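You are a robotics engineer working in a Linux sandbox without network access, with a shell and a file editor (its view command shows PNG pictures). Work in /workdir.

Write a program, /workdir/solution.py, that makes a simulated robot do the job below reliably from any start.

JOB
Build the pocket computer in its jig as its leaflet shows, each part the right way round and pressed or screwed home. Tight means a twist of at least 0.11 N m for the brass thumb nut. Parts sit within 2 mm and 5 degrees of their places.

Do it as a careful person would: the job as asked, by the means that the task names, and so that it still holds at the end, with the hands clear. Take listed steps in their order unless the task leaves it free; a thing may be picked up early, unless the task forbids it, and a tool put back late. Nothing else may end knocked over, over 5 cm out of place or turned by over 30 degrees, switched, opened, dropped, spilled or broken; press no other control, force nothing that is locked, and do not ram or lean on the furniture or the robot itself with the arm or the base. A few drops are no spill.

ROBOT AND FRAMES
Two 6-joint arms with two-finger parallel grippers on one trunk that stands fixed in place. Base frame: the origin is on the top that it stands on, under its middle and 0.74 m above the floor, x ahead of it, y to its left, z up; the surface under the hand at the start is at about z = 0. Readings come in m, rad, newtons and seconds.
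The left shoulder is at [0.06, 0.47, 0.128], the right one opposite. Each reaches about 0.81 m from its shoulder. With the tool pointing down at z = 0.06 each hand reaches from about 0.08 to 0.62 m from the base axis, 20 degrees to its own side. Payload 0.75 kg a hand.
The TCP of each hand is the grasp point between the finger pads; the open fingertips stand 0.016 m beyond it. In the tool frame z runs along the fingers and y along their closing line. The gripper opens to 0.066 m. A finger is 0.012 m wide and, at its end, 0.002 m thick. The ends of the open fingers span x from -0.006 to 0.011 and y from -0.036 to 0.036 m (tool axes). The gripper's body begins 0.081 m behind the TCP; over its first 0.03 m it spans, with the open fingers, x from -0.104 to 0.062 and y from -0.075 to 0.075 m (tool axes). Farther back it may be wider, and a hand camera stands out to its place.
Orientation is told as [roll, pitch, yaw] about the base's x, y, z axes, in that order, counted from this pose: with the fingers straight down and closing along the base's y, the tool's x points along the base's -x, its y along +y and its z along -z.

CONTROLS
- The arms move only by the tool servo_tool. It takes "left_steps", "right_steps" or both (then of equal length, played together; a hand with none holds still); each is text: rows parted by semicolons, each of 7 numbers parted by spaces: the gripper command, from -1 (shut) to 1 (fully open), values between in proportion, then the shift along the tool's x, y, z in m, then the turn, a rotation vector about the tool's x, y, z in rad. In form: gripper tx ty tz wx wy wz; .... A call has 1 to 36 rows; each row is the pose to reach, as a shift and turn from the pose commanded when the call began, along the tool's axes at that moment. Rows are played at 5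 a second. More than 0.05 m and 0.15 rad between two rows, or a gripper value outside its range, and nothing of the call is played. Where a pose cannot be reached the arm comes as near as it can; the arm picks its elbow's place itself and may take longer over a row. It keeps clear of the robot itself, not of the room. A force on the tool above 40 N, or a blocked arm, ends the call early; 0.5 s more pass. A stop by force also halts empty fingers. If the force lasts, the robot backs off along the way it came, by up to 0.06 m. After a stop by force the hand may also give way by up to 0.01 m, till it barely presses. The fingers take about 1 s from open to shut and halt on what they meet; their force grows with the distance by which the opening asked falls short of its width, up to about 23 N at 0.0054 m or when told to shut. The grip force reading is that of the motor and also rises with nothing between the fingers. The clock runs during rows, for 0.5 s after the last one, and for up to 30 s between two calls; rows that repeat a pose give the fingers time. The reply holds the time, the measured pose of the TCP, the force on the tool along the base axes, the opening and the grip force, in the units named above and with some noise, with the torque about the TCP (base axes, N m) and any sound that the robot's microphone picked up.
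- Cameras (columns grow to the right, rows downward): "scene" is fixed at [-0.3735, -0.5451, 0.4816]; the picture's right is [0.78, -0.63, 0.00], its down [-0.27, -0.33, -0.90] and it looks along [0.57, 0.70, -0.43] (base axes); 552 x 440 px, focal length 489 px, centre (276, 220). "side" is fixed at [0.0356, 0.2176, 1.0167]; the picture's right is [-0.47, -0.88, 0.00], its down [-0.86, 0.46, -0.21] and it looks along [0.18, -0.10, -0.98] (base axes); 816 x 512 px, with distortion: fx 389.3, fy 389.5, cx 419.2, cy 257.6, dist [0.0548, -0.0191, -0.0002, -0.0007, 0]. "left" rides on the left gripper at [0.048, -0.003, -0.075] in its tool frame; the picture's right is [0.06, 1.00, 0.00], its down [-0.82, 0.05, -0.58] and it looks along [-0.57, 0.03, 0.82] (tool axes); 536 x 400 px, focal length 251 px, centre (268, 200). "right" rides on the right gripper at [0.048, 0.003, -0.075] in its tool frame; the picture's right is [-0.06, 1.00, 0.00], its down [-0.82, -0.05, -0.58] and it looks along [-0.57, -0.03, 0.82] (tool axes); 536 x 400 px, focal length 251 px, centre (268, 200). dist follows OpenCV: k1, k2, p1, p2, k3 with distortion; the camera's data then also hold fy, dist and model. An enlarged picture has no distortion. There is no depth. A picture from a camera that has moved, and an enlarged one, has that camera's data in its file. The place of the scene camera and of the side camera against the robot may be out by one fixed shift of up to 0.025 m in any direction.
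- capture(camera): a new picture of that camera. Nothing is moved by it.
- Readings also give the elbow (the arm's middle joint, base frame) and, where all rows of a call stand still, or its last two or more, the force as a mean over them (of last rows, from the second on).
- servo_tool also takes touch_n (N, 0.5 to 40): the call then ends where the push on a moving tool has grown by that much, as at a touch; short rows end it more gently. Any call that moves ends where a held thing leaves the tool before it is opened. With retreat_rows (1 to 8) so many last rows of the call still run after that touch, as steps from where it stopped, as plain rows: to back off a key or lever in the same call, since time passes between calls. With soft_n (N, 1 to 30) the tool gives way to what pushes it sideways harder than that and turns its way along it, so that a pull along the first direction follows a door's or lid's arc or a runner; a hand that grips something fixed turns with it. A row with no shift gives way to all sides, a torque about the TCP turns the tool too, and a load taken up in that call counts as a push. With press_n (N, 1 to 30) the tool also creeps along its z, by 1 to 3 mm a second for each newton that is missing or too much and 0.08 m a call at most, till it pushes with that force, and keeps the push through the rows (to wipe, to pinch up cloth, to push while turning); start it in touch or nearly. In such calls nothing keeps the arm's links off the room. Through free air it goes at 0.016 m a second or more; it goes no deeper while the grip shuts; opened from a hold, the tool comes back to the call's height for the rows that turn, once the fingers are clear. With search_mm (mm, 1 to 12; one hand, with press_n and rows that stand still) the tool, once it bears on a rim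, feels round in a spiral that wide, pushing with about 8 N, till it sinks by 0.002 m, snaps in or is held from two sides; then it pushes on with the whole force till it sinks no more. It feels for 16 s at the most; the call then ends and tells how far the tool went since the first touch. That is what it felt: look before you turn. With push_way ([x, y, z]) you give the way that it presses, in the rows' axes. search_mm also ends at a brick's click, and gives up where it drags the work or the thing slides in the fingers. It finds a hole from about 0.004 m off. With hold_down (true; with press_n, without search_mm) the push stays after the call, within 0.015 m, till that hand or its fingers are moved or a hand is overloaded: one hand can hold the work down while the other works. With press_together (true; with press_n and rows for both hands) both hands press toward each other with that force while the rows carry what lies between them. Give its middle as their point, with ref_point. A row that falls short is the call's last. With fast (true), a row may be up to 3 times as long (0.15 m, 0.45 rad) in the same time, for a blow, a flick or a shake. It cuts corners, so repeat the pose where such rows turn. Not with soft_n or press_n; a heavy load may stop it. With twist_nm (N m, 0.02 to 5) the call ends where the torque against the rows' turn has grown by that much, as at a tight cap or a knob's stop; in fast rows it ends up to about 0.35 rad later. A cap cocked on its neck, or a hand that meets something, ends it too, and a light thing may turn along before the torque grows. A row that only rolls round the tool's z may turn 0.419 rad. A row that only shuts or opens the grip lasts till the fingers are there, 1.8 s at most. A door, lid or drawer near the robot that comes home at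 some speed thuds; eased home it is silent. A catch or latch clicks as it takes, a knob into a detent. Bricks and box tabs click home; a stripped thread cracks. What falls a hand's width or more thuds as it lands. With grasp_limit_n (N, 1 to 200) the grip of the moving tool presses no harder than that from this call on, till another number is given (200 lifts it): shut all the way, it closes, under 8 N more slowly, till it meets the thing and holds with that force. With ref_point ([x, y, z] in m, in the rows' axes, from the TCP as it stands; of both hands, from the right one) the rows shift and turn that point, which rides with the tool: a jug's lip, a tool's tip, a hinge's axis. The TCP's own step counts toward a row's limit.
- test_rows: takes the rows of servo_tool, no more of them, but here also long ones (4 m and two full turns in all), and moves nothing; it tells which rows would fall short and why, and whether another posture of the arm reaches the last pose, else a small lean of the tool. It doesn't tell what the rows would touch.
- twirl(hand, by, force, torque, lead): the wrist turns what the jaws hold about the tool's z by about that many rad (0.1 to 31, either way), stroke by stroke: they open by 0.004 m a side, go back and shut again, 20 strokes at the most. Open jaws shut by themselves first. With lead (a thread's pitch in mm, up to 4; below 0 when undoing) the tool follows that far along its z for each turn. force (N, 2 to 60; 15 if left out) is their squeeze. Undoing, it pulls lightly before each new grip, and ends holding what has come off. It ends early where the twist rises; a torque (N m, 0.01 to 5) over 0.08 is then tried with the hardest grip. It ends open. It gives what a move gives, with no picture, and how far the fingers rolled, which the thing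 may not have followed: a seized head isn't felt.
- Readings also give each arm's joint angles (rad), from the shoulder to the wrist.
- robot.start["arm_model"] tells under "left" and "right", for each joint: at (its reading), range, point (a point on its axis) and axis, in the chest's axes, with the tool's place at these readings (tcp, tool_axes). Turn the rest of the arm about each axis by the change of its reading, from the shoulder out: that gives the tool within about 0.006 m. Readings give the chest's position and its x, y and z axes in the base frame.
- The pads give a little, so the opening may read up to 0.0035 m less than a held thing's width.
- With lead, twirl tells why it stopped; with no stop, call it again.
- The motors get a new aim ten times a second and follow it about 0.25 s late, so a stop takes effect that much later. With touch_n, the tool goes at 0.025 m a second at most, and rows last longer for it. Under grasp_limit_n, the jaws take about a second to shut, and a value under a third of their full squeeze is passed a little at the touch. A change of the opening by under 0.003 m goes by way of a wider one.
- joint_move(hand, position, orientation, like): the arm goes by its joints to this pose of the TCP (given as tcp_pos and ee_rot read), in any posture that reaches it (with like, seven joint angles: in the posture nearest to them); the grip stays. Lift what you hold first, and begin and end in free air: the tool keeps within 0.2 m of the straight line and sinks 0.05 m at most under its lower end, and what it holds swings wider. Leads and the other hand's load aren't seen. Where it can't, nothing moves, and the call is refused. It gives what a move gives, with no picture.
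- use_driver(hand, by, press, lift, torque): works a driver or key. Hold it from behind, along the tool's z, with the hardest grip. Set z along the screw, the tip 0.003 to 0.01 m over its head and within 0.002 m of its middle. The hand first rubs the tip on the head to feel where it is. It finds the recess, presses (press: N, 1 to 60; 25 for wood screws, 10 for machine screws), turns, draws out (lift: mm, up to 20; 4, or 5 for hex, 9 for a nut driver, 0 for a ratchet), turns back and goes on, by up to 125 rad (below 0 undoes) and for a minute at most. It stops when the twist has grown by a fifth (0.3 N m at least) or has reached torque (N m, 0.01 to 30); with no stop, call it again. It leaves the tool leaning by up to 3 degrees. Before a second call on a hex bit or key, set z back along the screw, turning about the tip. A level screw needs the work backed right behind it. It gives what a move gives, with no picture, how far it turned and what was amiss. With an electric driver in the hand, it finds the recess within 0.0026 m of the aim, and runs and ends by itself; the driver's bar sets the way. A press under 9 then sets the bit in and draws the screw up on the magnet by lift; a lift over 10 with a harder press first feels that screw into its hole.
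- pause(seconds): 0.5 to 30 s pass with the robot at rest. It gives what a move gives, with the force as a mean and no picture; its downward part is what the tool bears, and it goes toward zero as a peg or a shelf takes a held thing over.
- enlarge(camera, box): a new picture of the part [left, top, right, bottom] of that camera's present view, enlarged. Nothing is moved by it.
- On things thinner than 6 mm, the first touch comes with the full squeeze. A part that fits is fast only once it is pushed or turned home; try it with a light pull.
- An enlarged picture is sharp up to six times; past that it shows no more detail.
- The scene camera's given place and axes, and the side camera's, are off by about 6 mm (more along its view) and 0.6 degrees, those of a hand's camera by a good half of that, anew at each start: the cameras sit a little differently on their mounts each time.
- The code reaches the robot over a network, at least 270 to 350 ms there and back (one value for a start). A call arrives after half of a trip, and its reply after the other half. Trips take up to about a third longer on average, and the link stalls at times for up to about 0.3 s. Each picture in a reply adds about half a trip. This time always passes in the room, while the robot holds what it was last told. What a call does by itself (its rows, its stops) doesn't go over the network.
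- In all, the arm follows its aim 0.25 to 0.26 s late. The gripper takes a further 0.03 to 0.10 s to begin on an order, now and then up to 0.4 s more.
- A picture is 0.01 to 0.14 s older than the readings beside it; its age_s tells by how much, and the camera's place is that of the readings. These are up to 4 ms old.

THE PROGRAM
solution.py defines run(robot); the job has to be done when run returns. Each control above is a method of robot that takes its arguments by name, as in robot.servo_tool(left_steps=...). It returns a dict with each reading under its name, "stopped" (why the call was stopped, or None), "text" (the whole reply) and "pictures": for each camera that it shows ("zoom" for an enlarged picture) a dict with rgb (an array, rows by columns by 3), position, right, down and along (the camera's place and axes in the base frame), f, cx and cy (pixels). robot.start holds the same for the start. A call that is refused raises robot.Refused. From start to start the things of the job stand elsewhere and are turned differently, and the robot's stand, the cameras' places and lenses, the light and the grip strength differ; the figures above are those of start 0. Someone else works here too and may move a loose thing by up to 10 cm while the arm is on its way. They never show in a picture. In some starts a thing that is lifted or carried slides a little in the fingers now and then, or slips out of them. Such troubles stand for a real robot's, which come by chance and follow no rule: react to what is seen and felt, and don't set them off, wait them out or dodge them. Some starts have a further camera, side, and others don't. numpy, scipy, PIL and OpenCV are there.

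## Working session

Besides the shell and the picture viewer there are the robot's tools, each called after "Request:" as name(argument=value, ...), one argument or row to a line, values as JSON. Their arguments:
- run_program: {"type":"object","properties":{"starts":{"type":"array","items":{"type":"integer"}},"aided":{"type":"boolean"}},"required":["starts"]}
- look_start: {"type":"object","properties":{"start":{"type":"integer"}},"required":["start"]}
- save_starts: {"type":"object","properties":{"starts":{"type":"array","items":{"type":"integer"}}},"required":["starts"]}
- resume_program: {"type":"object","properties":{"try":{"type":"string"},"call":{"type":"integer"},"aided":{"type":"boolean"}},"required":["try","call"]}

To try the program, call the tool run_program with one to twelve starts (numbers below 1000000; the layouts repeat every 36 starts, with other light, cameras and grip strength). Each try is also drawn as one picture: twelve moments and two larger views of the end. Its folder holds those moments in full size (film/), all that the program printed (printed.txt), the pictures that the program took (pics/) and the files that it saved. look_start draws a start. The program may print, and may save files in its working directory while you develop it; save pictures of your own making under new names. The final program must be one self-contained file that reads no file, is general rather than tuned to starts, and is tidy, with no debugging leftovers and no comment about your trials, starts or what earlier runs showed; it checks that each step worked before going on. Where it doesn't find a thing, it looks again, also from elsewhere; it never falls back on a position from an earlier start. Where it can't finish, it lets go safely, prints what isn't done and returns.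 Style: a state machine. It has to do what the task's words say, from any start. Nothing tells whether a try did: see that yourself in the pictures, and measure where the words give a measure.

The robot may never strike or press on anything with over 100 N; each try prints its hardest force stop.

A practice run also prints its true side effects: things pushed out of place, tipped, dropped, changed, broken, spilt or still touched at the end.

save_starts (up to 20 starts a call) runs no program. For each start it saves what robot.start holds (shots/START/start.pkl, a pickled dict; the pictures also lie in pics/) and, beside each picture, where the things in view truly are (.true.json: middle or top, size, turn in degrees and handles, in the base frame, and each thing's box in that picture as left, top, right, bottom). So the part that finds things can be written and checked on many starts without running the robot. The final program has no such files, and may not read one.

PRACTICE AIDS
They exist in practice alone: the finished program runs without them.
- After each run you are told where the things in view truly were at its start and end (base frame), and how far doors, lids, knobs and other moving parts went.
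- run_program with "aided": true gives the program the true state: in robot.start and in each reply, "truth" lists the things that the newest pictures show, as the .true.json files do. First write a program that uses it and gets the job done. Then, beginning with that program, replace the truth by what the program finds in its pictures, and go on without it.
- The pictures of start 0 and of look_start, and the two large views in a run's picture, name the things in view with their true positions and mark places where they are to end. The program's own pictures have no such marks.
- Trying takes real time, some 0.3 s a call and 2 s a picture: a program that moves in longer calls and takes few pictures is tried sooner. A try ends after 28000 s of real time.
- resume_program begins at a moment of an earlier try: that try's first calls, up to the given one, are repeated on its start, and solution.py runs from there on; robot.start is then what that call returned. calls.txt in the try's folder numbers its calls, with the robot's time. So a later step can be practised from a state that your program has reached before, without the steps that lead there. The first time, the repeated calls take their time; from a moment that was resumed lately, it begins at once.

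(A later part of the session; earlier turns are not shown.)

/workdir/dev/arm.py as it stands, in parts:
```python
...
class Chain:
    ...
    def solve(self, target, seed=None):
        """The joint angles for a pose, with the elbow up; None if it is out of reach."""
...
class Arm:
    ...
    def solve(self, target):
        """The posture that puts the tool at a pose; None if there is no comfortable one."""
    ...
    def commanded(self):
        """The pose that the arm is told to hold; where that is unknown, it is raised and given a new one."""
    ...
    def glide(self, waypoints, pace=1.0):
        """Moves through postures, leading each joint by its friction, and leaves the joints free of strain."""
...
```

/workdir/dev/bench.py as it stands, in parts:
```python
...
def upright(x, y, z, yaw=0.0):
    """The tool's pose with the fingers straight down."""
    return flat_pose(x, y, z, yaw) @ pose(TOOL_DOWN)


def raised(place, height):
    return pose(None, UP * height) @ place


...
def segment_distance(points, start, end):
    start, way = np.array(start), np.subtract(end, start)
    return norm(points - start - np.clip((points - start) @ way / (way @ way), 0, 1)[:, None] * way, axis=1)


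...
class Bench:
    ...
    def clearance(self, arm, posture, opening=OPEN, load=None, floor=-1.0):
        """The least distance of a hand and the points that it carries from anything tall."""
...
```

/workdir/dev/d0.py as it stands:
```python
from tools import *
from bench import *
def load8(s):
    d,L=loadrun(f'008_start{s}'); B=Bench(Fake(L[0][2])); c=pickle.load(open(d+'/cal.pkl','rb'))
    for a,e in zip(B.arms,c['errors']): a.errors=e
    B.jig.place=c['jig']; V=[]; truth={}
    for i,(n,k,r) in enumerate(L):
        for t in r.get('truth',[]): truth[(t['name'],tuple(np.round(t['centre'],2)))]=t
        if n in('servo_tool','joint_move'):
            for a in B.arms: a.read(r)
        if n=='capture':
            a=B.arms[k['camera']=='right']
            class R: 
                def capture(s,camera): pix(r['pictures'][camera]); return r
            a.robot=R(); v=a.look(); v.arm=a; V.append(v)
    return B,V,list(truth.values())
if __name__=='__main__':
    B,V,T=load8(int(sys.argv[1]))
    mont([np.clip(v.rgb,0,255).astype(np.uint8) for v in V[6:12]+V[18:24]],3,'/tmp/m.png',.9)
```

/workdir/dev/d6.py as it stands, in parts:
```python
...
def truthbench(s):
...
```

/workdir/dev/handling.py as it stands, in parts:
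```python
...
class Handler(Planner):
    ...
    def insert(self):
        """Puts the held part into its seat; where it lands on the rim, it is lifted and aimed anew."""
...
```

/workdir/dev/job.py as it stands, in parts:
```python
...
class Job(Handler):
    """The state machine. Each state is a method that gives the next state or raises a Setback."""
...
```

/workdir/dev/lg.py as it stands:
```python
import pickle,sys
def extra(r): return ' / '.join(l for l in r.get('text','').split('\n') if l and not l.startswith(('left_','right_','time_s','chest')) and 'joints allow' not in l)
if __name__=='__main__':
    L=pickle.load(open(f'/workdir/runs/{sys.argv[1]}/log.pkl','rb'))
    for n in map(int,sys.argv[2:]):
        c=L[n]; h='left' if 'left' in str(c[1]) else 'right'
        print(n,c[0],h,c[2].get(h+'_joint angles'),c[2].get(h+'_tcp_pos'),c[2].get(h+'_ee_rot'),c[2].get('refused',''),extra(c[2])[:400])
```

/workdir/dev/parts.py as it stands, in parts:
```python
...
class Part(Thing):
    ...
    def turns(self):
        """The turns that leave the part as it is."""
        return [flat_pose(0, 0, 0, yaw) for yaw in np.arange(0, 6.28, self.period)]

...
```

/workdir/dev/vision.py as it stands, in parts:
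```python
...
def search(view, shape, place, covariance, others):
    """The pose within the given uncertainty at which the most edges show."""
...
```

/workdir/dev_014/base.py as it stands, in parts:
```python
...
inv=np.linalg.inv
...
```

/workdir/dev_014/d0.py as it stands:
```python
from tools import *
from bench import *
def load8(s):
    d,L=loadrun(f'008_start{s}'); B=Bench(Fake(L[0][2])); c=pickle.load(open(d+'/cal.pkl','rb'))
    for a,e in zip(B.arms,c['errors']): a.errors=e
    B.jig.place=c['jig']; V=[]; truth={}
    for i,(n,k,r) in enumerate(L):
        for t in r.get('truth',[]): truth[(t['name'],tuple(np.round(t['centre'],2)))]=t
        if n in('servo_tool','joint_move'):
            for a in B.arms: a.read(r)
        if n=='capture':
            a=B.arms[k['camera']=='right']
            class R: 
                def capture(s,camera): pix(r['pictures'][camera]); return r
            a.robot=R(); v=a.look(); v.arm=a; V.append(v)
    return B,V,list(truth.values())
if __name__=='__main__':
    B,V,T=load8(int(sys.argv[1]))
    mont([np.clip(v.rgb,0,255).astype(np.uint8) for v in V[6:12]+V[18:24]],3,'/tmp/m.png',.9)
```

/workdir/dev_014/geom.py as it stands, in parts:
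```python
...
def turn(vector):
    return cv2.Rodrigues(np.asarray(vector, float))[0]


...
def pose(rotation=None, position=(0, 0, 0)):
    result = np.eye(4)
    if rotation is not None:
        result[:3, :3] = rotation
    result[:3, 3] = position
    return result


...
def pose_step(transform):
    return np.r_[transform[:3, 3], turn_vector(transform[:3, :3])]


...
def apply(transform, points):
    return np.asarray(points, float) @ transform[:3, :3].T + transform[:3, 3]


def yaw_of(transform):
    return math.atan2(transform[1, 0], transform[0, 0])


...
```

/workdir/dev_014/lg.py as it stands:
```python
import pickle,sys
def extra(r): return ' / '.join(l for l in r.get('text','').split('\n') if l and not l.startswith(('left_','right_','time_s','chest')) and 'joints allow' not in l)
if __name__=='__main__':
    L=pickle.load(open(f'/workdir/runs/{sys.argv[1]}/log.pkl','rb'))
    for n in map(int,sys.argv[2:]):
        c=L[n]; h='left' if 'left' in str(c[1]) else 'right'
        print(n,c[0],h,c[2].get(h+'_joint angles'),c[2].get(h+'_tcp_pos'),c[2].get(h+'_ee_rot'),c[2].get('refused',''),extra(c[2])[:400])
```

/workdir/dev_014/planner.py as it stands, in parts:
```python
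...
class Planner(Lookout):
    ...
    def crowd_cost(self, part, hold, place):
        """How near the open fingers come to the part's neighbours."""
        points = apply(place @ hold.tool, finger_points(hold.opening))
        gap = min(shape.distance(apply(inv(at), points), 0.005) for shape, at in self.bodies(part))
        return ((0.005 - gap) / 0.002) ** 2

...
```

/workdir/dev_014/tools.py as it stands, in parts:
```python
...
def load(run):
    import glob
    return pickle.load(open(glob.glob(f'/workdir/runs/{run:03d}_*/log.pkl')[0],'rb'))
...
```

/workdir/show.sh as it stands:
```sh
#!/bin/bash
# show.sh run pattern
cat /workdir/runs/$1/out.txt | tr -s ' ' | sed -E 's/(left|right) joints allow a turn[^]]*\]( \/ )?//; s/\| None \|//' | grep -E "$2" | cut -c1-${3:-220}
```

```bash
cd /workdir/dev; cat > d7.py <<'E'
from d6 import *
np.set_printoptions(precision=3,suppress=True,linewidth=200)
for s,name in [(4,'cell'),(5,'cell'),(21,'module'),(21,'board'),(28,'nut'),(31,'nut'),(32,'module'),(32,'cell'),(29,'cell')]:
    B=truthbench(s)
    for p in B.parts:
        if name not in p.name or p.place is None: continue
        lf=inv(B.leaflet.place)@p.place
        res=[]
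        for arm in B.arms:
            for h in p.holds:
                for t in p.turns():
                    tool=p.place@t@h.tool; q=arm.solve(tool)
                    if q is None: continue
                    ab=arm.solve(raised(tool,.075))
                    res.append((round(1e3*B.clearance(arm,q,h.opening),1),None if ab is None else round(1e3*B.clearance(arm,ab,h.opening),1),arm.hand,h.tilt,round(q[5],1),round(B.crowd_cost(p,h,p.place@t),1)))
        res.sort(key=lambda r:-r[0])
        print(s,p.name,p.place[:3,3],round(yaw_of(p.place)/DEG),'leaflet',lf[:2,3],round(yaw_of(lf)/DEG),'dist',[round(norm(p.place[:2,3]-a.chain.points[0,:2]),3) for a in B.arms],res[:3])
print([a.chain.points[:2] for a in B.arms],B.arms[0].chain.limits)
E
python d7.py
```

```text
4 lithium cell [0.52  0.255 0.   ] 30 leaflet [-0.254  0.05 ] 119 dist [np.float64(0.508), np.float64(0.859)] [(np.float64(-7.4), np.float64(-7.4), 'left', 30, np.float64(0.8), 0.0), (np.float64(-10.5), np.float64(-10.5), 'left', -30, np.float64(-2.3), 0.0), (np.float64(-15.3), np.float64(-15.3), 'left', 20, np.float64(0.8), 0.0)]
4 lithium cell [0.439 0.051 0.   ] -74 leaflet [-0.051 -0.035] 15 dist [np.float64(0.565), np.float64(0.644)] [(np.float64(13.9), np.float64(51.4), 'left', -30, np.float64(-0.9), 0.0), (np.float64(13.6), np.float64(51.1), 'left', 20, np.float64(2.5), 0.0), (np.float64(13.5), np.float64(51.0), 'left', 30, np.float64(2.2), 0.0)]
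5 lithium cell [ 0.288 -0.246  0.   ] -88 leaflet [ 0.143 -0.183] -3 dist [np.float64(0.751), np.float64(0.32)] [(np.float64(134.5), np.float64(172.0), 'right', 0, np.float64(-0.8), 0.0), (np.float64(134.0), np.float64(171.5), 'right', -10, np.float64(2.5), 0.0), (np.float64(133.0), np.float64(170.5), 'right', 10, np.float64(-0.7), 0.0)]
5 lithium cell [ 0.445 -0.036  0.   ] -76 leaflet [-0.053 -0.008] 9 dist [np.float64(0.636), np.float64(0.58)] [(np.float64(-13.4), np.float64(24.1), 'left', -20, np.float64(-0.5), np.float64(11.0)), (np.float64(-13.7), np.float64(23.8), 'left', 20, np.float64(2.6), np.float64(11.2)), (np.float64(-14.3), np.float64(23.2), 'left', -30, np.float64(-0.7), np.float64(11.2))]
21 processor module [ 0.537 -0.225  0.   ] 69 leaflet [0.263 0.054] 158 dist [np.float64(0.843), np.float64(0.536)] [(np.float64(-13.1), None, 'right', 20, np.float64(0.8), 0.0), (np.float64(-15.7), None, 'right', -20, np.float64(-2.4), 0.0), (np.float64(-19.6), np.float64(-17.1), 'right', 10, np.float64(0.8), 0.0)]
21 main board [ 0.084 -0.309  0.   ] 160 leaflet [ 0.339 -0.4  ] -111 dist [np.float64(0.779), np.float64(0.163)] [(np.float64(-3.0), np.float64(25.4), 'right', 30, np.float64(-0.5), 0.0), (np.float64(-4.0), np.float64(25.4), 'right', -30, np.float64(2.6), 0.0), (np.float64(-6.6), np.float64(24.8), 'right', 20, np.float64(-0.7), 0.0)]
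21 keyboard unit [ 0.371 -0.248  0.   ] -81 leaflet [ 0.283 -0.112] 8 dist [np.float64(0.782), np.float64(0.382)] [(np.float64(95.3), np.float64(124.6), 'right', -20, np.float64(-1.6), 0.0), (np.float64(90.2), np.float64(120.7), 'right', -10, np.float64(-1.3), 0.0), (np.float64(86.7), np.float64(107.7), 'right', -30, np.float64(-1.9), 0.0)]
28 brass thumb nut [ 0.201 -0.135  0.   ] -138 leaflet [ 0.271 -0.292] -51 dist [np.float64(0.621), np.float64(0.363)] [(np.float64(167.6), np.float64(186.3), 'right', 10, np.float64(1.0), 0.0), (np.float64(167.6), np.float64(186.3), 'right', 10, np.float64(1.0), 0.0), (np.float64(165.8), np.float64(180.5), 'right', -30, np.float64(-2.7), 0.0)]
28 brass thumb nut [ 0.299 -0.202  0.   ] -154 leaflet [ 0.343 -0.198] -67 dist [np.float64(0.713), np.float64(0.359)] [(np.float64(139.9), np.float64(145.5), 'right', -30, np.float64(2.6), 0.0), (np.float64(139.9), np.float64(145.5), 'right', -30, np.float64(2.6), 0.0), (np.float64(139.4), np.float64(144.7), 'right', -30, np.float64(2.4), 0.0)]
31 brass thumb nut [ 0.141 -0.133  0.   ] 65 leaflet [ 0.206 -0.316] 157 dist [np.float64(0.608), np.float64(0.347)] [(np.float64(138.6), np.float64(149.2), 'right', 30, np.float64(1.0), 0.0), (np.float64(138.6), np.float64(149.2), 'right', 30, np.float64(1.0), 0.0), (np.float64(138.1), np.float64(150.5), 'right', -30, np.float64(-2.3), 0.0)]
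31 brass thumb nut [ 0.286 -0.229  0.   ] 106 leaflet [ 0.296 -0.167] -162 dist [np.float64(0.735), np.float64(0.33)] [(np.float64(120.5), np.float64(126.5), 'right', -30, np.float64(2.4), 0.0), (np.float64(120.5), np.float64(126.5), 'right', -30, np.float64(2.4), 0.0), (np.float64(118.8), np.float64(124.9), 'right', -30, np.float64(2.5), 0.0)]
32 processor module [ 0.099 -0.36   0.   ] 122 leaflet [ 0.428 -0.364] -146 dist [np.float64(0.831), np.float64(0.117)] [(np.float64(-13.0), np.float64(2.2), 'right', -30, np.float64(-2.9), 0.0), (np.float64(-13.2), np.float64(2.0), 'right', 30, np.float64(0.2), 0.0), (np.float64(-16.3), np.float64(0.9), 'right', 20, np.float64(0.3), 0.0)]
32 lithium cell [0.462 0.086 0.   ] 101 leaflet [-0.03  -0.017] -167 dist [np.float64(0.556), np.float64(0.686)] [(np.float64(-3.6), np.float64(33.9), 'left', 20, np.float64(2.3), np.float64(0.4)), (np.float64(-3.6), np.float64(33.9), 'left', -30, np.float64(-1.1), np.float64(0.4)), (np.float64(-3.7), np.float64(33.8), 'left', -20, np.float64(-0.8), np.float64(0.4))]
32 lithium cell [ 0.354 -0.08   0.002] -171 leaflet [ 0.14  -0.119] -79 dist [np.float64(0.624), np.float64(0.488)] [(np.float64(103.2), np.float64(140.7), 'right', -30, np.float64(1.4), 0.0), (np.float64(102.9), np.float64(140.4), 'right', 30, np.float64(-1.7), 0.0), (np.float64(102.2), np.float64(139.7), 'right', -20, np.float64(1.1), np.float64(0.0))]
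29 lithium cell [0.319 0.237 0.   ] -58 leaflet [-0.188 -0.134] 28 dist [np.float64(0.348), np.float64(0.753)] [(np.float64(103.0), np.float64(140.5), 'left', -20, np.float64(-0.6), 0.0), (np.float64(102.2), np.float64(139.7), 'left', -10, np.float64(-0.4), 0.0), (np.float64(102.1), np.float64(139.6), 'left', 10, np.float64(2.8), 0.0)]
29 lithium cell [0.334 0.116 0.   ] -100 leaflet [-0.066 -0.127] -14 dist [np.float64(0.448), np.float64(0.647)] [(np.float64(93.3), np.float64(130.8), 'left', -30, np.float64(2.5), np.float64(10.6)), (np.float64(93.3), np.float64(130.8), 'right', -30, np.float64(-0.4), np.float64(10.6)), (np.float64(93.2), np.float64(130.7), 'left', 20, np.float64(-0.7), np.float64(10.6))]
[array([[0.06 , 0.47 , 0.08 ],
       [0.06 , 0.47 , 0.128]]), array([[ 0.06 , -0.47 ,  0.08 ],
       [ 0.06 , -0.47 ,  0.128]])] [[-3.054  3.054]
 [-1.815  1.222]
 [ 0.035  3.107]
 [-3.054  3.054]
 [-1.833  2.199]
 [-3.054  3.054]]
```

```bash
cd /workdir; ls shots/32/pics; python - <<'E'
import cv2,numpy as np
ims=[]
for s in (32,21):
    im=cv2.imread(f'shots/{s}/pics/000_scene.png'); ims.append(cv2.resize(im,None,fx=1.3,fy=1.3))
h=max(i.shape[0] for i in ims)
cv2.imwrite('/tmp/m.png',np.hstack([np.pad(i,((0,h-i.shape[0]),(0,0),(0,0))) for i in ims]))
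E
ls shots/21/pics; ls dev
```

```text
000_left.json
000_left.png
000_left.true.json
000_right.json
000_right.png
000_right.true.json
000_scene.json
000_scene.png
000_scene.true.json
000_side.json
000_side.png
000_side.true.json
000_left.json
000_left.png
000_left.true.json
000_right.json
000_right.png
000_right.true.json
000_scene.json
000_scene.png
000_scene.true.json
000_side.json
000_side.png
000_side.true.json
__pycache__
arm.py
b1.py
b2.py
b3.py
b4.py
ba.py
base.py
bench.py
d0.py
d1.py
d2.py
d3.py
d4.py
d5.py
d6.py
d7.py
ds.py
e1.py
e2.py
ed.py
finder.py
g1.py
geom.py
handling.py
harness.py
job.py
kin.py
l1.py
l2.py
l3.py
l4.py
l5.py
lg.py
m1.py
m2.py
models.py
old
parts.py
planner.py
plot.py
pm.py
rec.py
s1.py
s2.py
s3.py
s4.py
s5.py
s6.py
seeing.py
solids.py
tools.py
tr.py
vision.py
```

View /tmp/m.png

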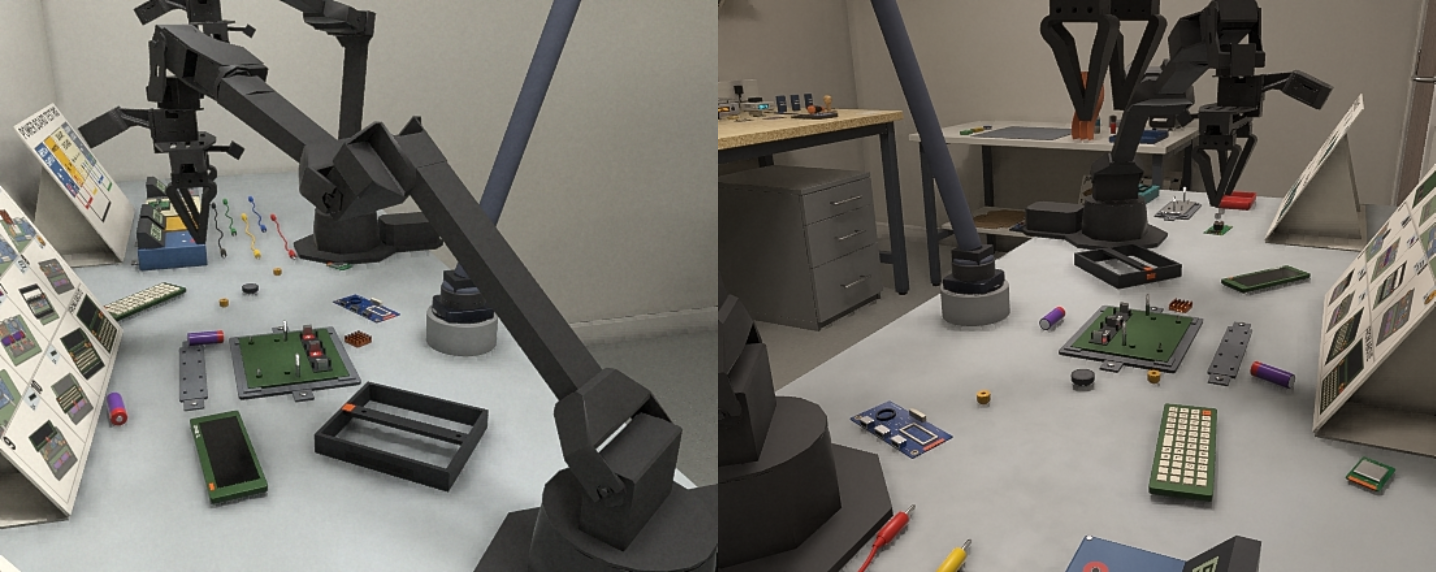

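```bash
cd /workdir; cp solution.py dev/sol_screwexp.py; cat > solution.py <<'E'
import sys; sys.path.insert(0,'/workdir/dev')
from harness import *
def run(robot):
    B=Job(robot); a=B.arms[1]; rng=np.random.default_rng(1); out=[]
    a.glide([a.solve(upright(.22,-.30,.12))])
    cmd=a.commanded()
    for k in range(900):
        ang=rng.uniform(20,110)*DEG; r=rng.uniform(.09,.2); p=np.array([.06+r*math.cos(ang),-.47+r*math.sin(ang),.016])
        yaw=rng.uniform(-math.pi,math.pi); tilt=rng.choice([0,10,20,30,40,-10,-20,-30,-40])*DEG
        R=turn((0,0,yaw))@turn((0,tilt,0))@TOOL_DOWN
        T=pose(R,p); q=a.solve(T)
        if q is None: continue
        w=rng.choice([.0,.025,.04,.06]); room=B.clearance(a,q,w)
        if not -.05<room<.025: continue
        mid=pose(R,(.24,-.28,.12))
        rows=";".join(" ".join(f"{v:.5f}" for v in (2*w/OPEN-1,*pose_step(inv(cmd)@X))) for X in (mid,raised(T,.08),T))
        try: t=robot.test_rows(right_steps=rows)['text']
        except robot.Refused as e: t='REF '+str(e)
        out.append((T,q,w,room,t))
    pickle.dump(out,open('tr.pkl','wb'))
    for o in out[:6]: print(round(o[3]*1e3),o[4][:400])
    print(len(out))
E
```

```text
(no output)
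```

Request:
run_program(
  starts=[32],
)

```text
start 32: the program ran to its end; ended at 184 s after 539 calls; force stops 0; side effects: none; picture: runs/017_start32/film.png
truly, at the start (base frame, m): main board middle [0.101, -0.154, 0.005], turned -65.0 degrees; round speaker middle [0.273, -0.27, 0.006], turned 158.0 degrees; middle frame middle [0.155, 0.218, 0.012], turned -41.0 degrees; processor module middle [0.099, -0.36, 0.004], turned 122.0 degrees; copper heat sink middle [0.143, -0.035, 0.005], turned 118.0 degrees; lithium cell middle [0.462, 0.086, 0.009], turned 101.0 degrees; lithium cell middle [0.354, -0.08, 0.011], turned -171.0 degrees; brass thumb nut middle [0.216, -0.35, 0.006], turned -43.0 degrees; brass thumb nut middle [0.32, -0.223, 0.006], turned -48.0 degrees; screen unit middle [0.344, 0.205, 0.006], turned 96.0 degrees; keyboard unit middle [0.451, -0.263, 0.006], turned -136.0 degrees; back shell middle [0.245, 0.0, 0.023], turned -90.0 degrees; pocket computer leaflet middle [0.577, 0.052, 0.133], turned -92.0 degrees; yellow banana plug middle [0.241, -0.458, 0.006], turned -1.0 degrees; red banana plug middle [0.175, -0.438, 0.006], turned -1.0 degrees; black banana plug middle [0.305, -0.483, 0.006], turned -1.0 degrees
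truly, at the end (base frame, m): main board middle [0.101, -0.154, 0.005], turned -65.0 degrees; round speaker middle [0.273, -0.27, 0.006], turned 158.0 degrees; middle frame middle [0.155, 0.218, 0.012], turned -41.0 degrees; processor module middle [0.099, -0.36, 0.004], turned 122.0 degrees; copper heat sink middle [0.143, -0.035, 0.005], turned 118.0 degrees; lithium cell middle [0.462, 0.086, 0.009], turned 101.0 degrees; lithium cell middle [0.354, -0.08, 0.011], turned -171.0 degrees; brass thumb nut middle [0.216, -0.35, 0.006], turned -43.0 degrees; brass thumb nut middle [0.32, -0.223, 0.006], turned -48.0 degrees; screen unit middle [0.344, 0.205, 0.006], turned 96.0 degrees; keyboard unit middle [0.451, -0.263, 0.006], turned -136.0 degrees; red banana plug middle [0.175, -0.438, 0.006], turned -1.0 degrees; yellow banana plug middle [0.241, -0.458, 0.006], turned -1.0 degrees; back shell middle [0.245, 0.0, 0.023], turned -90.0 degrees; black banana plug middle [0.305, -0.483, 0.006], turned -1.0 degrees; pocket computer leaflet middle [0.577, 0.052, 0.133], turned -92.0 degrees
-47 right hand would fall short: row 2, 3 (row 2: the arm would meet the robot's body; short by 0.009 m and 0.0 rad; no clear posture reaches the last pose from here)
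-39 right hand would fall short: row 2, 3 (row 2: the arm would meet the robot's body; short by 0.035 m and 0.0 rad; no clear posture reaches the last pose from here)
-23 right hand would fall short: row 3 (row 3: the arm would meet the robot's body; short by 0.058 m and 0.0 rad; no clear posture reaches the last pose from here; it does with the tool turned by [-0.14, 0.384, 0.332] rad about the base axes)
-40 right hand would fall short: row 2, 3 (row 2: the arm would meet the robot's body; short by 0.039 m and 0.0 rad; no clear posture reaches the last pose from here)
-6 right hand would fall short: row 3 (row 3: the arm would meet the robot's body; short by 0.042 m and 0.0 rad; no clear posture reaches the last pose from here; it does with the tool turned by [-0.192, -0.052, -0.175] rad about the base axes)
-50 right hand would fall short: row 2, 3 (row 2: the arm would meet the robot's body; short by 0.01 m and 0.0 rad; no clear posture reaches the last pose from here)
536
```

```bash
cd /workdir/dev; cat > t1.py <<'E'
from d6 import *
import re
from scipy.optimize import minimize
np.set_printoptions(precision=3,suppress=True,linewidth=200)
D=pickle.load(open('/workdir/runs/017_start32/tr.pkl','rb'))
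from collections import Counter
print(Counter(re.sub(r'[-\d.]+','N',d[4])[:110] for d in D).most_common(8))
ok=np.array(['short' not in d[4] or 'none' in d[4][:40] for d in D]); room=np.array([d[3] for d in D])*1e3
for lo in range(-50,25,5):
    m=(room>=lo)&(room<lo+5); print(lo,m.sum(),ok[m].sum())
for d,o in zip(D,ok):
    T=d[0]
    if o and d[3]<-.004 or (not o and d[3]>.008): print(o,round(d[3]*1e3),'r',round(1e3*norm(T[:2,3]-(.06,-.47))),'ang',round(math.atan2(T[1,3]+.47,T[0,3]-.06)/DEG),'w',d[2],'z',T[:3,2],'x',T[:3,0],d[4][28:120])
E
python t1.py | cut -c1-200 | head -70
```

```text
[("right hand would fall short: row N, N (row N: the arm would meet the robot's body; short by N m and N rad; no ", 211), ("right hand would fall short: row N (row N: the arm would meet the robot's bo
-50 46 0
-45 29 0
-40 46 0
-35 56 0
-30 37 0
-25 41 0
-20 55 1
-15 31 1
-10 32 2
-5 38 2
0 30 7
5 31 10
10 21 12
15 23 19
20 20 15
False 10 r 157 ang 91 w 0.04 z [ 0.112 -0.133 -0.985] x [ 0.634 -0.754  0.174]  row 3 (row 3: the arm would meet the robot's body; short by 0.031 m and 0.0 rad; no clear p
False 18 r 193 ang 96 w 0.0 z [ 0.  0. -1.] x [0.99  0.142 0.   ]  row 1, 2, 3 (row 1: joint 6 at its end (1 is at the shoulder); short by 0.006 m and 0.733 r
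False 23 r 172 ang 94 w 0.06 z [-0.239 -0.245 -0.94 ] x [ 0.657  0.672 -0.342]  row 1, 2, 3 (row 1: joint 6 at its end (1 is at the shoulder); short by 0.001 m and 0.105 r
False 10 r 144 ang 42 w 0.025 z [-0.339 -0.048 -0.94 ] x [-0.931 -0.131  0.342]  row 2, 3 (row 2: the arm would meet the robot's body; short by 0.004 m and 0.0 rad; no clea
True -8 r 191 ang 35 w 0.025 z [ 0.096  0.145 -0.985] x [0.542 0.822 0.174] 
False 8 r 186 ang 24 w 0.025 z [ 0.172 -0.296 -0.94 ] x [-0.472  0.813 -0.342]  row 3 (row 3: the arm would meet the robot's body; short by 0.006 m and 0.0 rad; no clear p
True -18 r 186 ang 84 w 0.04 z [-0.024  0.172 -0.985] x [-0.134  0.976  0.174] 
False 24 r 190 ang 108 w 0.06 z [ 0.  0. -1.] x [0.604 0.797 0.   ]  row 2, 3 (row 2: joint 6 at its end (1 is at the shoulder); short by 0.226 m and 0.0 rad; a
False 15 r 146 ang 75 w 0.0 z [ 0.341 -0.366 -0.866] x [-0.591  0.633 -0.5  ]  row 3 (row 3: the arm would meet the robot's body; short by 0.06 m and 0.0 rad; no clear po
False 21 r 193 ang 71 w 0.06 z [ 0.  0. -1.] x [0.993 0.118 0.   ]  row 1, 2, 3 (row 1: joint 6 at its end (1 is at the shoulder); short by 0.007 m and 0.768 r
False 13 r 175 ang 23 w 0.025 z [ 0.  0. -1.] x [-0.175 -0.985  0.   ]  row 3 (row 3: the arm would meet the robot's body; short by 0.028 m and 0.0 rad; no clear p
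False 9 r 148 ang 93 w 0.0 z [ 0.298 -0.168 -0.94 ] x [ 0.819 -0.46   0.342]  row 2, 3 (row 2: the arm would meet the robot's body; short by 0.008 m and 0.0 rad; no clea
False 18 r 166 ang 91 w 0.0 z [-0.077 -0.156 -0.985] x [ 0.436  0.883 -0.174]  row 2, 3 (row 2: joint 6 at its end (1 is at the shoulder); short by 0.119 m and 0.0 rad; a
False 8 r 170 ang 46 w 0.04 z [ 0.281 -0.413 -0.866] x [ 0.487 -0.716  0.5  ]  row 3 (row 3: the arm would meet the robot's body; short by 0.023 m and 0.0 rad; no clear p
False 10 r 176 ang 81 w 0.0 z [ 0.  0. -1.] x [0.966 0.257 0.   ]  row 1, 2, 3 (row 1: joint 6 at its end (1 is at the shoulder); short by 0.006 m and 0.628 r
False 17 r 191 ang 97 w 0.0 z [ 0.496  0.065 -0.866] x [0.859 0.112 0.5  ]  row 1, 2, 3 (row 1: joint 6 at its end (1 is at the shoulder); short by 0.008 m and 0.942 r
False 19 r 173 ang 67 w 0.0 z [-0.118 -0.127 -0.985] x [ 0.671  0.721 -0.174]  row 1, 2, 3 (row 1: joint 6 at its end (1 is at the shoulder); short by 0.002 m and 0.07 ra
False 9 r 140 ang 54 w 0.0 z [ 0.083 -0.332 -0.94 ] x [-0.228  0.912 -0.342]  row 3 (row 3: the arm would meet the robot's body; short by 0.063 m and 0.0 rad; no clear p
False 13 r 159 ang 42 w 0.0 z [-0.557  0.321 -0.766] x [ 0.663 -0.383 -0.643]  row 3 (row 3: the arm would meet the robot's body; short by 0.059 m and 0.0 rad; no clear p
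False 13 r 187 ang 77 w 0.06 z [ 0.  0. -1.] x [0.645 0.764 0.   ]  row 2, 3 (row 2: joint 6 at its end (1 is at the shoulder); short by 0.142 m and 0.017 rad;
True -12 r 165 ang 52 w 0.04 z [ 0.011  0.173 -0.985] x [0.061 0.983 0.174] 
False 11 r 160 ang 47 w 0.04 z [-0.602  0.225 -0.766] x [ 0.718 -0.268 -0.643]  row 3 (row 3: the arm would meet the robot's body; short by 0.049 m and 0.0 rad; no clear p
False 22 r 177 ang 61 w 0.0 z [-0.174 -0.003 -0.985] x [ 0.985  0.02  -0.174]  row 1, 2, 3 (row 1: joint 6 at its end (1 is at the shoulder); short by 0.007 m and 0.803 r
False 14 r 175 ang 53 w 0.0 z [ 0.  0. -1.] x [ 0.999 -0.048  0.   ]  row 3 (row 3: the arm would meet the robot's body; short by 0.03 m and 0.0 rad; no clear po
False 10 r 195 ang 51 w 0.025 z [ 0.338 -0.051 -0.94 ] x [-0.929  0.141 -0.342]  row 3 (row 3: the arm would meet the robot's body; short by 0.007 m and 0.0 rad; no clear p
False 24 r 172 ang 38 w 0.025 z [-0.173 -0.018 -0.985] x [ 0.979  0.103 -0.174]  row 1, 2, 3 (row 1: joint 6 at its end (1 is at the shoulder); short by 0.007 m and 0.733 r
True -5 r 128 ang 64 w 0.04 z [-0.069 -0.159 -0.985] x [-0.391 -0.904  0.174] 
```

```bash
cd /workdir/dev; cat > t2.py <<'E'
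from d6 import *
import re
from scipy.optimize import least_squares
np.set_printoptions(precision=1,suppress=True,linewidth=200)
D=pickle.load(open('/workdir/runs/017_start32/tr.pkl','rb'))
S=[];OK=[]
for T,q,w,room,t in D:
    m=re.search(r'short: row 3 \(row 3: the arm would meet the robot.s body; short by ([\d.]+)',t)
    if m: S.append((raised(T,float(m[1])),w))
    elif 'short' not in t: OK.append((T,w))
print(len(S),len(OK))
foot=np.array([.06,-.47,0])
for T,w in sorted(S,key=lambda s:math.atan2(*(inv(s[0])[:3,:3]@(foot-s[0][:3,3]))[1::-1])):
    d=foot-T[:3,3]; d[2]=0; dt=T[:3,:3].T@d/norm(d)
    print(f'{math.atan2(dt[1],dt[0])/DEG:.0f}/{math.asin(dt[2])/DEG:.0f} r{norm(d)*1e3:.0f} z{T[2,3]*1e3:.0f} a{math.atan2(-d[1],-d[0])/DEG:.0f} w{w*1e3:.0f}',end=' | ')
print('\nOK')
for T,w in sorted(OK,key=lambda s:math.atan2(*(inv(s[0])[:3,:3]@(foot-s[0][:3,3]))[1::-1])):
    d=foot-T[:3,3]; d[2]=0; dt=T[:3,:3].T@d/norm(d)
    print(f'{math.atan2(dt[1],dt[0])/DEG:.0f}/{math.asin(dt[2])/DEG:.0f} r{norm(d)*1e3:.0f} a{math.atan2(-d[1],-d[0])/DEG:.0f} w{w*1e3:.0f}',end=' | ')
E
python t2.py
```

```text
169 69
-171/-20 r179 z65 a108 w60 | -170/-10 r152 z55 a67 w25 | -166/-10 r181 z25 a80 w25 | -165/0 r137 z51 a86 w40 | -161/-19 r191 z47 a39 w25 | -160/-9 r133 z85 a29 w60 | -161/-9 r164 z41 a54 w25 | -159/-9 r157 z49 a42 w40 | -150/-27 r191 z60 a31 w40 | -146/-26 r167 z71 a41 w40 | -150/-9 r152 z49 a49 w40 | -151/9 r147 z38 a82 w0 | -138/-23 r179 z62 a31 w25 | -138/-15 r163 z64 a40 w0 | -141/-8 r170 z39 a43 w60 | -137/-15 r157 z67 a49 w25 | -135/-7 r151 z70 a48 w40 | -124/-25 r174 z75 a42 w25 | -132/-14 r182 z30 a82 w60 | -143/16 r131 z84 a68 w40 | -123/-17 r168 z71 a57 w25 | -126/-12 r177 z47 a65 w40 | -127/-19 r196 z29 a46 w60 | -123/-24 r200 z43 a38 w0 | -117/-9 r147 z93 a30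 w25 | -114/-19 r177 z74 a50 w0 | -117/-9 r140 z87 a65 w0 | -122/-11 r184 z47 a55 w25 | -114/-13 r165 z79 a45 w40 | -114/-8 r148 z92 a49 w40 | -103/-7 r142 z96 a58 w25 | -108/-10 r162 z75 a85 w60 | -129/13 r140 z79 a54 w0 | -107/-6 r157 z81 a57 w25 | -107/-9 r195 z34 a104 w0 | -111/0 r150 z80 a61 w0 | -119/16 r146 z76 a75 w0 | -100/-4 r187 z20 a27 w25 | -77/11 r145 z94 a61 w40 | -101/0 r150 z77 a72 w40 | -87/2 r164 z74 a43 w0 | -104/5 r160 z51 a63 w60 | -94/-1 r173 z50 a31 w25 | -96/0 r143 z96 a78 w0 | -90/0 r153 z78 a74 w0 | -103/5 r159 z66 a56 w0 | -104/8 r161 z67 a21 w40 | -85/1 r150 z97 a49 w25 | -85/1 r157 z86 a41 w40 | -88/0 r170 z52 a95 w0 | -94/3 r165 z35 a74 w25 | -74/9 r150 z71 a75 w60 | -88/0 r168 z59 a45 w25 | -94/1 r147 z95 a58 w25 | -92/1 r174 z33 a86 w60 | -95/2 r161 z71 a52 w25 | -55/26 r140 z95 a74 w60 | -84/-2 r186 z22 a24 w25 | -91/1 r170 z58 a107 w60 | -95/3 r151 z93 a49 w40 | -90/0 r161 z82 a98 w25 | -92/1 r154 z92 a47 w0 | -83/-4 r161 z67 a66 w40 | -61/10 r156 z81 a59 w25 | -72/-6 r177 z28 a72 w60 | -70/-7 r180 z22 a62 w60 | -49/13 r153 z87 a47 w40 | -61/-10 r195 z23 a51 w25 | -66/-8 r165 z78 a99 w40 | -61/-5 r179 z55 a39 w40 | -71/-15 r172 z78 a46 w40 | -56/0 r147 z96 a102 w60 | -61/-15 r188 z60 a47 w0 | -53/0 r154 z82 a65 w0 | -55/-12 r162 z72 a92 w25 | -51/-20 r168 z77 a49 w60 | -46/-14 r156 z78 a26 w0 | -42/-8 r159 z61 a72 w60 | -49/-21 r153 z77 a88 w25 | -40/-8 r159 z62 a69 w0 | -49/-21 r144 z96 a39 w60 | -46/-30 r169 z74 a101 w60 | -42/-32 r166 z78 a49 w60 | -33/-17 r174 z36 a107 w40 | -28/9 r137 z45 a23 w60 | -32/-26 r187 z49 a73 w0 | -34/-26 r148 z84 a62 w0 | -30/-26 r169 z61 a74 w60 | -26/-9 r135 z92 a32 w25 | -22/-9 r133 z64 a98 w60 | -20/-19 r156 z56 a69 w25 | -18/-19 r164 z40 a79 w60 | -11/-10 r143 z43 a24 w25 | -11/-10 r123 z67 a99 w60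 | -10/-20 r174 z40 a101 w0 | -8/-10 r141 z46 a28 w40 | -8/-20 r153 z53 a56 w0 | -6/-10 r125 z60 a91 w25 | -4/-20 r190 z38 a102 w0 | 8/-10 r147 z46 a108 w40 | 9/-30 r177 z54 a92 w25 | 14/-10 r153 z45 a102 w60 | 17/-29 r168 z54 a85 w60 | 15/0 r128 z65 a47 w0 | 14/10 r120 z90 a69 w40 | 22/-19 r132 z78 a50 w60 | 21/-28 r194 z43 a66 w25 | 22/-9 r158 z47 a25 w60 | 21/0 r150 z42 a90 w0 | 23/-9 r151 z52 a74 w60 | 29/-27 r170 z66 a102 w0 | 31/-26 r154 z74 a77 w0 | 35/-25 r177 z61 a32 w25 | 34/-17 r180 z48 a33 w60 | 47/-30 r158 z87 a96 w0 | 45/-22 r149 z89 a83 w0 | 51/-20 r136 z95 a70 w25 | 49/-29 r164 z72 a64 w0 | 42/-7 r138 z88 a69 w0 | 39/8 r157 z47 a91 w40 | 50/-21 r190 z60 a100 w40 | 59/-17 r152 z86 a78 w0 | 21/38 r128 z96 a35 w60 | 32/26 r141 z96 a27 w40 | 19/38 r118 z95 a53 w25 | 65/-20 r166 z85 a97 w60 | 60/-16 r182 z65 a100 w25 | 65/-14 r156 z90 a88 w60 | 66/-13 r153 z84 a62 w40 | 53/0 r155 z58 a67 w25 | 58/-11 r185 z50 a47 w0 | 59/-10 r171 z58 a62 w0 | 68/-18 r181 z65 a92 w0 | 57/0 r175 z44 a23 w25 | 62/-5 r155 z75 a61 w40 | 59/0 r143 z88 a70 w0 | 68/-12 r180 z64 a35 w0 | 72/-10 r155 z78 a77 w40 | 80/-8 r159 z91 a38 w60 | 71/-15 r180 z43 a94 w60 | 71/-10 r186 z30 a75 w60 | 76/-8 r172 z57 a96 w0 | 74/-6 r171 z61 a95 w25 | 71/-3 r187 z21 a109 w60 | 66/4 r163 z67 a93 w40 | 67/8 r157 z46 a71 w40 | 74/0 r176 z49 a25 w60 | 75/3 r166 z56 a92 w25 | 83/-4 r189 z20 a71 w60 | 84/-2 r176 z21 a71 w60 | 84/0 r149 z93 a87 w60 | 90/-0 r179 z21 a78 w0 | 104/11 r159 z75 a42 w0 | 79/6 r170 z39 a46 w40 | 108/15 r160 z65 a47 w40 | 103/5 r158 z82 a25 w60 | 91/-0 r172 z21 a62 w60 | 106/6 r155 z90 a34 w0 | 112/8 r150 z91 a50 w0 | 104/0 r147 z95 a59 w0 | 96/-4 r155 z75 a65 w60 | 115/4 r153 z89 a34 w40 | 112/-8 r177 z26 a66 w25 | 113/-13 r175 z69 a22 w0 | 105/-13 r153 z88 a58 w25 | 124/0 r175 z46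 a53 w0 | 127/-19 r145 z87 a26 w0 | 147/-17 r180 z35 a24 w60 | 149/-17 r144 z69 a22 w60 | 
OK
-166/-10 r186 a84 w40 | -158/-9 r191 a35 w25 | -155/9 r154 a94 w40 | -149/0 r173 a105 w0 | -145/-8 r165 a52 w40 | -144/8 r158 a55 w0 | -144/25 r144 a51 w25 | -133/7 r178 a33 w60 | -134/30 r159 a93 w60 | -126/26 r145 a63 w60 | -119/10 r166 a62 w60 | -110/0 r192 a109 w60 | -110/7 r176 a49 w40 | -105/0 r189 a49 w40 | -95/-3 r195 a47 w25 | -95/-1 r199 a101 w60 | -98/3 r184 a63 w0 | -93/0 r187 a66 w40 | -91/-0 r186 a32 w60 | -89/0 r192 a89 w40 | -91/0 r188 a63 w40 | -90/0 r181 a56 w60 | -86/-2 r192 a82 w0 | -82/-7 r194 a96 w25 | -69/17 r164 a74 w40 | -69/12 r179 a53 w60 | -61/-5 r196 a29 w25 | -51/13 r158 a93 w60 | -44/0 r184 a78 w60 | -42/15 r150 a91 w60 | -25/9 r151 a45 w60 | -19/19 r139 a53 w60 | -19/-9 r196 a86 w60 | -12/20 r125 a100 w60 | -12/-20 r195 a60 w40 | 3/10 r128 a64 w40 | 6/30 r129 a88 w0 | 7/-10 r198 a77 w60 | 14/0 r150 a74 w25 | 15/10 r135 a57 w0 | 17/10 r161 a92 w25 | 18/9 r157 a61 w25 | 22/-9 r190 a104 w40 | 21/28 r143 a85 w25 | 31/0 r172 a32 w25 | 47/-14 r194 a78 w40 | 51/-6 r198 a26 w60 | 59/5 r179 a94 w40 | 64/4 r175 a86 w0 | 64/9 r181 a94 w60 | 66/8 r165 a79 w60 | 70/-3 r191 a58 w60 | 72/0 r196 a37 w25 | 74/0 r178 a67 w60 | 79/4 r180 a37 w40 | 83/0 r197 a28 w60 | 86/0 r192 a52 w0 | 83/6 r179 a23 w60 | 90/0 r189 a32 w60 | 95/4 r188 a33 w60 | 97/3 r182 a20 w0 | 102/-2 r188 a44 w0 | 102/-2 r192 a49 w0 | 104/3 r188 a36 w25 | 103/-2 r193 a62 w60 | 113/13 r168 a25 w25 | 120/23 r165 a26 w60 | 122/24 r164 a22 w60 | 135/-7 r181 a30 w25 | 
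```

```bash
cd /workdir/dev; cat > t3.py <<'E'
from d6 import *
import re
from scipy.optimize import least_squares
np.set_printoptions(precision=1,suppress=True,linewidth=200)
D=pickle.load(open('/workdir/runs/017_start32/tr.pkl','rb'))
S=[];OK=[]
for T,q,w,room,t in D:
    m=re.search(r'short: row 3 \(row 3: the arm would meet the robot.s body; short by ([\d.]+)',t)
    if m and float(m[1])<.072: S.append((raised(T,float(m[1])),w))
    elif 'short' not in t: OK.append((T,w))
foot=np.array([.06,-.47,0])
def gap(p,T,H):
    c=apply(T,H[:,:3]); return (segment_distance(c,foot,foot+UP*p[1]*MM)-H[:,3]-p[0]*MM).min()/MM
def res(p,H): return np.r_[[gap(p,T,H) for T,w in S],[min(gap(p,T,H),0) for T,w in OK]]
r=least_squares(res,[100,40],args=(HAND_SPHERES,),loss='soft_l1',f_scale=3); print(r.x,np.percentile(r.fun[:len(S)],[0,5,25,50,75,95,100]),r.fun[len(S):].min())
def HH(p): return np.array([(p[2],p[3],p[4],p[5]),(p[2],-p[3],p[4],p[5]),(p[6],0,p[7],p[8]),(p[9],0,p[10],p[11]),(0,0,p[12],p[13])])*MM
best=None
rng=np.random.default_rng(0)
for k in range(6):
    p0=np.array([100,50,0,55,-88,30,-60,-100,30,30,-80,25,-30,20])+rng.normal(size=14)*10*(k>0)
    r=least_squares(lambda p:np.r_[res(p,HH(p)),(p-p0)*.02],p0,loss='soft_l1',f_scale=3)
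    print(r.x,np.percentile(r.fun[:len(S)],[0,5,25,50,75,95,100]),r.fun[len(S):-14].min().round(1))
E
python t3.py
```

```text
[107.8  52.5] [-29.6 -24.5  -8.6   1.3  10.1  27.6  48.6] -30.315582738160387
[ 119.4   33.8   -0.4   42.3  -38.9   23.   -54.3 -106.8   24.1   -6.4 -127.4   67.6  -26.7   10. ] [-12.1  -7.8  -3.2   0.3   3.8  10.5  20.6] -8.9
[ 117.1   33.7   -0.4   42.3  -38.9   25.3  -56.3 -105.4   24.3   -6.2 -127.2   69.8  -37.4   10.8] [-12.1  -7.8  -3.1   0.3   3.8  10.5  20.7] -8.7
[ 114.    33.9   -0.3   40.9  -40.8   30.1  -68.6  -96.3   13.    -6.6 -153.2   83.4  -44.    26.8] [-11.3  -7.9  -3.1  -0.1   4.1  10.2  20.9] -5.6
[  89.9   33.6   -0.1   39.9  -46.5   57.2  -64.  -102.3   44.1  123.1 -119.2  -11.5  -42.9   24. ] [-11.3  -8.8  -3.3   0.4   4.5   9.7  22.8] -5.7
[ 120.6   33.9   -0.3   40.9  -40.8   23.5  -68.3  -96.6    6.7   -6.6 -153.1   76.7  -23.7   -2. ] [-11.3  -7.9  -3.1  -0.1   4.1  10.2  20.9] -5.6
[ 125.2   33.9   -0.3   40.9  -40.8   18.9  -68.6  -96.4    1.8   -6.6 -153.2   72.2  -33.8    9.1] [-11.3  -7.9  -3.1  -0.1   4.1  10.2  20.9] -5.6
```

```bash
cd /workdir/dev; cat > t4.py <<'E'
import pickle,glob,re
from lg import extra
from collections import Counter
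C=Counter()
for f in glob.glob('/workdir/runs/01[2-6]*/log.pkl'):
    for c in pickle.load(open(f,'rb'))[1:]:
        t=re.sub(r'[-\d.]+','N',extra(c[2])); t=re.sub('left|right','H',t)
        C[(c[0],t[:330],str(bool(c[2].get('stopped'))),re.sub(r'[-\d.]+','N',c[2].get('refused',''))[:150])]+=1
for k,v in C.most_common(): 
    if 'truth' not in k[1] and k[0] not in('twirl',): print(v,k)
E
python t4.py | cut -c1-420 | head -40
```

```text
2673 ('servo_tool', '', 'False', '')
1310 ('capture', 'taken', 'False', '')
260 ('servo_tool', 'stops so far: N, the hardest at N N', 'False', '')
49 ('joint_move', '', 'False', '')
48 ('pause', '', 'False', '')
26 ('servo_tool', "H hand out of reach, approached as far as the arm can: row N (row N: the arm would meet the robot's body; short by N m and N rad)", 'False', '')
19 ('servo_tool', 'heard: snap', 'False', '')
19 ('servo_tool', '', 'False', 'row N steps farther than a row can; nothing moved')
13 ('servo_tool', 'stopped in row N (H hand): the held thing H the tool; the commanded pose is now the measured one', 'True', '')
4 ('servo_tool', 'heard: pop', 'False', '')
2 ('servo_tool', 'heard: snap, pop', 'False', '')
2 ('joint_move', '', 'False', 'it found no way there; nothing moved')
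1 ('servo_tool', 'H hand out of reach, approached as far as the arm can: row N (row N: the arm is stretched; short by N m and N rad)', 'False', '')
1 ('joint_move', 'heard: pop', 'False', '')
1 ('servo_tool', 'H hand out of reach, approached as far as the arm can: row N (row N: joint N at its end (N is at the shoulder); short by N m and N rad)', 'False', '')
1 ('servo_tool', 'stops so far: N / stopped in row N (H hand): the arm was blocked; the commanded pose is now the measured one', 'True', '')
1 ('joint_move', 'stops so far: N', 'False', '')
1 ('servo_tool', 'stops so far: N / stopped in row N (H hand): the held thing H the tool; the commanded pose is now the measured one', 'True', '')
1 ('servo_tool', 'stops so far: N', 'False', '')
1 ('servo_tool', 'stops so far: N, the hardest at N N / stopped in row N (H hand): the force on the tool passed its limit at N N (the readings are from after the stop); the commanded pose is now the measured one', 'True', '')
1 ('joint_move', 'stops so far: N, the hardest at N N', 'False', '')
1 ('enlarge', 'N times; it has an f, cx and cy of its own', 'False', '')
```

```bash
cd /workdir; ./show.sh 016_start13 'HEARD|INSPECT|STATE|SETBACK' 170 | head -60; grep -B12 -A6 'HEARD pop' runs/016_start13/out.txt | tr -s ' ' | cut -c1-170
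```

```text
#635 STATE State.PLAN brass thumb nut 
#639 STATE State.SCREW brass thumb nut 
#723 STATE State.PRESS brass thumb nut 
#723 STATE State.INSPECT brass thumb nut 
#724 INSPECT brass thumb nut [0.88 s0.84 n43 l0.93 v1.00 f1.0] [0.89 0.44 0.14 0. 0.07 0. ] 0 o006
#724 STATE State.NEXT_PART brass thumb nut 
#724 STATE State.PLAN brass thumb nut 
#727 STATE State.TAKE brass thumb nut 
#746 STATE State.INSERT brass thumb nut 
#767 STATE State.SCREW brass thumb nut 
#883 STATE State.PRESS brass thumb nut 
#883 STATE State.INSPECT brass thumb nut 
#884 INSPECT brass thumb nut [0.81 s0.77 n43 l0.85 v1.00 f1.0] [0.33 0.42 0.19 0.02 0.04 0. ] 0 o027
#884 STATE State.NEXT_PART brass thumb nut 
#884 STATE State.PLAN screen unit 
#887 STATE State.TAKE screen unit 
#895 STATE State.INSERT screen unit 
#980 HEARD pop 
#1121 SETBACK the screen unit does not go into its seat 
#1121 STATE State.RECOVER screen unit 
#1135 STATE State.FIND screen unit 
#1137 STATE State.PLAN screen unit 
#1139 STATE State.TAKE screen unit 
#1147 STATE State.INSERT screen unit 
#1381 SETBACK the screen unit does not go into its seat 
#1381 STATE State.RECOVER screen unit 
#1395 STATE State.FIND screen unit 
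#1397 STATE State.PLAN screen unit 
#1399 STATE State.TAKE screen unit 
#1407 STATE State.INSERT screen unit 
#1449 HEARD snap 
#1453 STATE State.PRESS screen unit 
#1498 STATE State.INSPECT screen unit 
#1499 INSPECT screen unit [0.95 s0.95 n297 l0.96 v0.68 f1.0] [-0.09 0.67 -1.42 0.21 -0.16 -0.26] 1 o305
#1499 STATE State.NEXT_PART screen unit 
#1499 STATE State.PLAN keyboard unit 
#1502 STATE State.TAKE keyboard unit 
#1512 STATE State.INSERT keyboard unit 
#1513 SETBACK stopped in row 7 (right hand): the held thing left the tool; the commanded pose is now the measured one 
#1513 STATE State.RECOVER keyboard unit 
#1519 STATE State.FIND keyboard unit 
#1521 STATE State.PLAN keyboard unit 
#1523 STATE State.TAKE keyboard unit 
#1533 STATE State.INSERT keyboard unit 
#1547 HEARD snap 
#1551 STATE State.PRESS keyboard unit 
#1551 STATE State.INSPECT keyboard unit 
#1552 INSPECT keyboard unit [0.92 s0.87 n645 l0.98 v0.66 f1.0] [-0.09 -0.21 -0.1 0.85 0.27 0.1 ] 0 o330
#1552 STATE State.NEXT_PART keyboard unit 
#1552 STATE State.FINISH None 
#972 misfit [-0.37 -0.26 6.94 0.13 -0.39 -0.06] 
#972 truth [('een unit', [0.281, 0.001, 0.043], [0.036, 0.049], -91.0, 1)] 
#973 push 4 [ 0.38 -0.93 -2.91 0.33 -0.05 -0.1 ] F[ 0. -1. 2.] Mz 0.13 w54.6 
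#974 push 4 [ 0.27 -0.75 -1.51 0.22 -0.15 0.03] F[-2. 2. 4.] Mz -0.02 w54.6 
#975 push 4 [-0.55 -0.25 -0.93 0.05 -0.21 0.04] F[-2. 4. 5.] Mz 0.01 w54.6 
#976 push 7 [-0.74 -0.26 0.68 0.16 -0.16 -0.07] F[-2. 4. 7.] Mz 0.06 w54.6 
#977 push 4 [-0.84 -0.25 0.66 0.16 -0.05 -0.08] F[-4. 7. 5.] Mz 0.03 w54.6 
#978 push 7 [-0.94 -0.24 0.76 0.16 0.01 -0.09] F[-3. 5. 7.] Mz 0.04 w54.6 
#979 held screen unit [0.90 s0.85 n362 l0.95 v0.60 f1.0] [0.89 s0.82 n365 l0.96 v0.59 f1.0] [-0.08 -0.12 0.18 -0.16 0.83 0.21] o076
#979 jig [0.00 s0.70 n158 l0.00 v0.00 f0.0] [-0.16 1.1 -0. 0.1 0.01 0.01] o077
#979 misfit [-0.31 0.04 -1.59 -0.32 0.44 0.17] 
#979 truth [('een unit', [0.281, 0.001, 0.034], [0.028, 0.04], -90.0, 0)] 
#980 HEARD pop 
#980 push 7 [-1.22 -0.48 1.47 0.2 0.53 -0.06] F[ 2. -4. 12.] Mz 0.2 w54.6 
#981 push 10 [-1.05 -0.53 1.38 -0.16 -0.03 -0.01] F[ 3. -7. 15.] Mz 0.01 w54.6 
#982 push 14 [-0.94 -0.55 1.39 -0.17 -0.15 -0.12] F[ 0. -2. 16.] Mz -0.07 w54.6 
#983 push 18 [-0.94 -0.54 1.49 -0.11 -0.1 -0.12] F[-0. 0. 17.] Mz -0.05 w54.6 
#984 push 23 [-1.03 -0.53 1.59 -0.05 0.02 -0.13] F[-2. 4. 22.] Mz -0.04 w54.6 
#985 push 28 [-1.02 -0.54 1.7 0.07 0.01 -0.13] F[ 1. -1. 29.] Mz -0.16 w54.6 
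```

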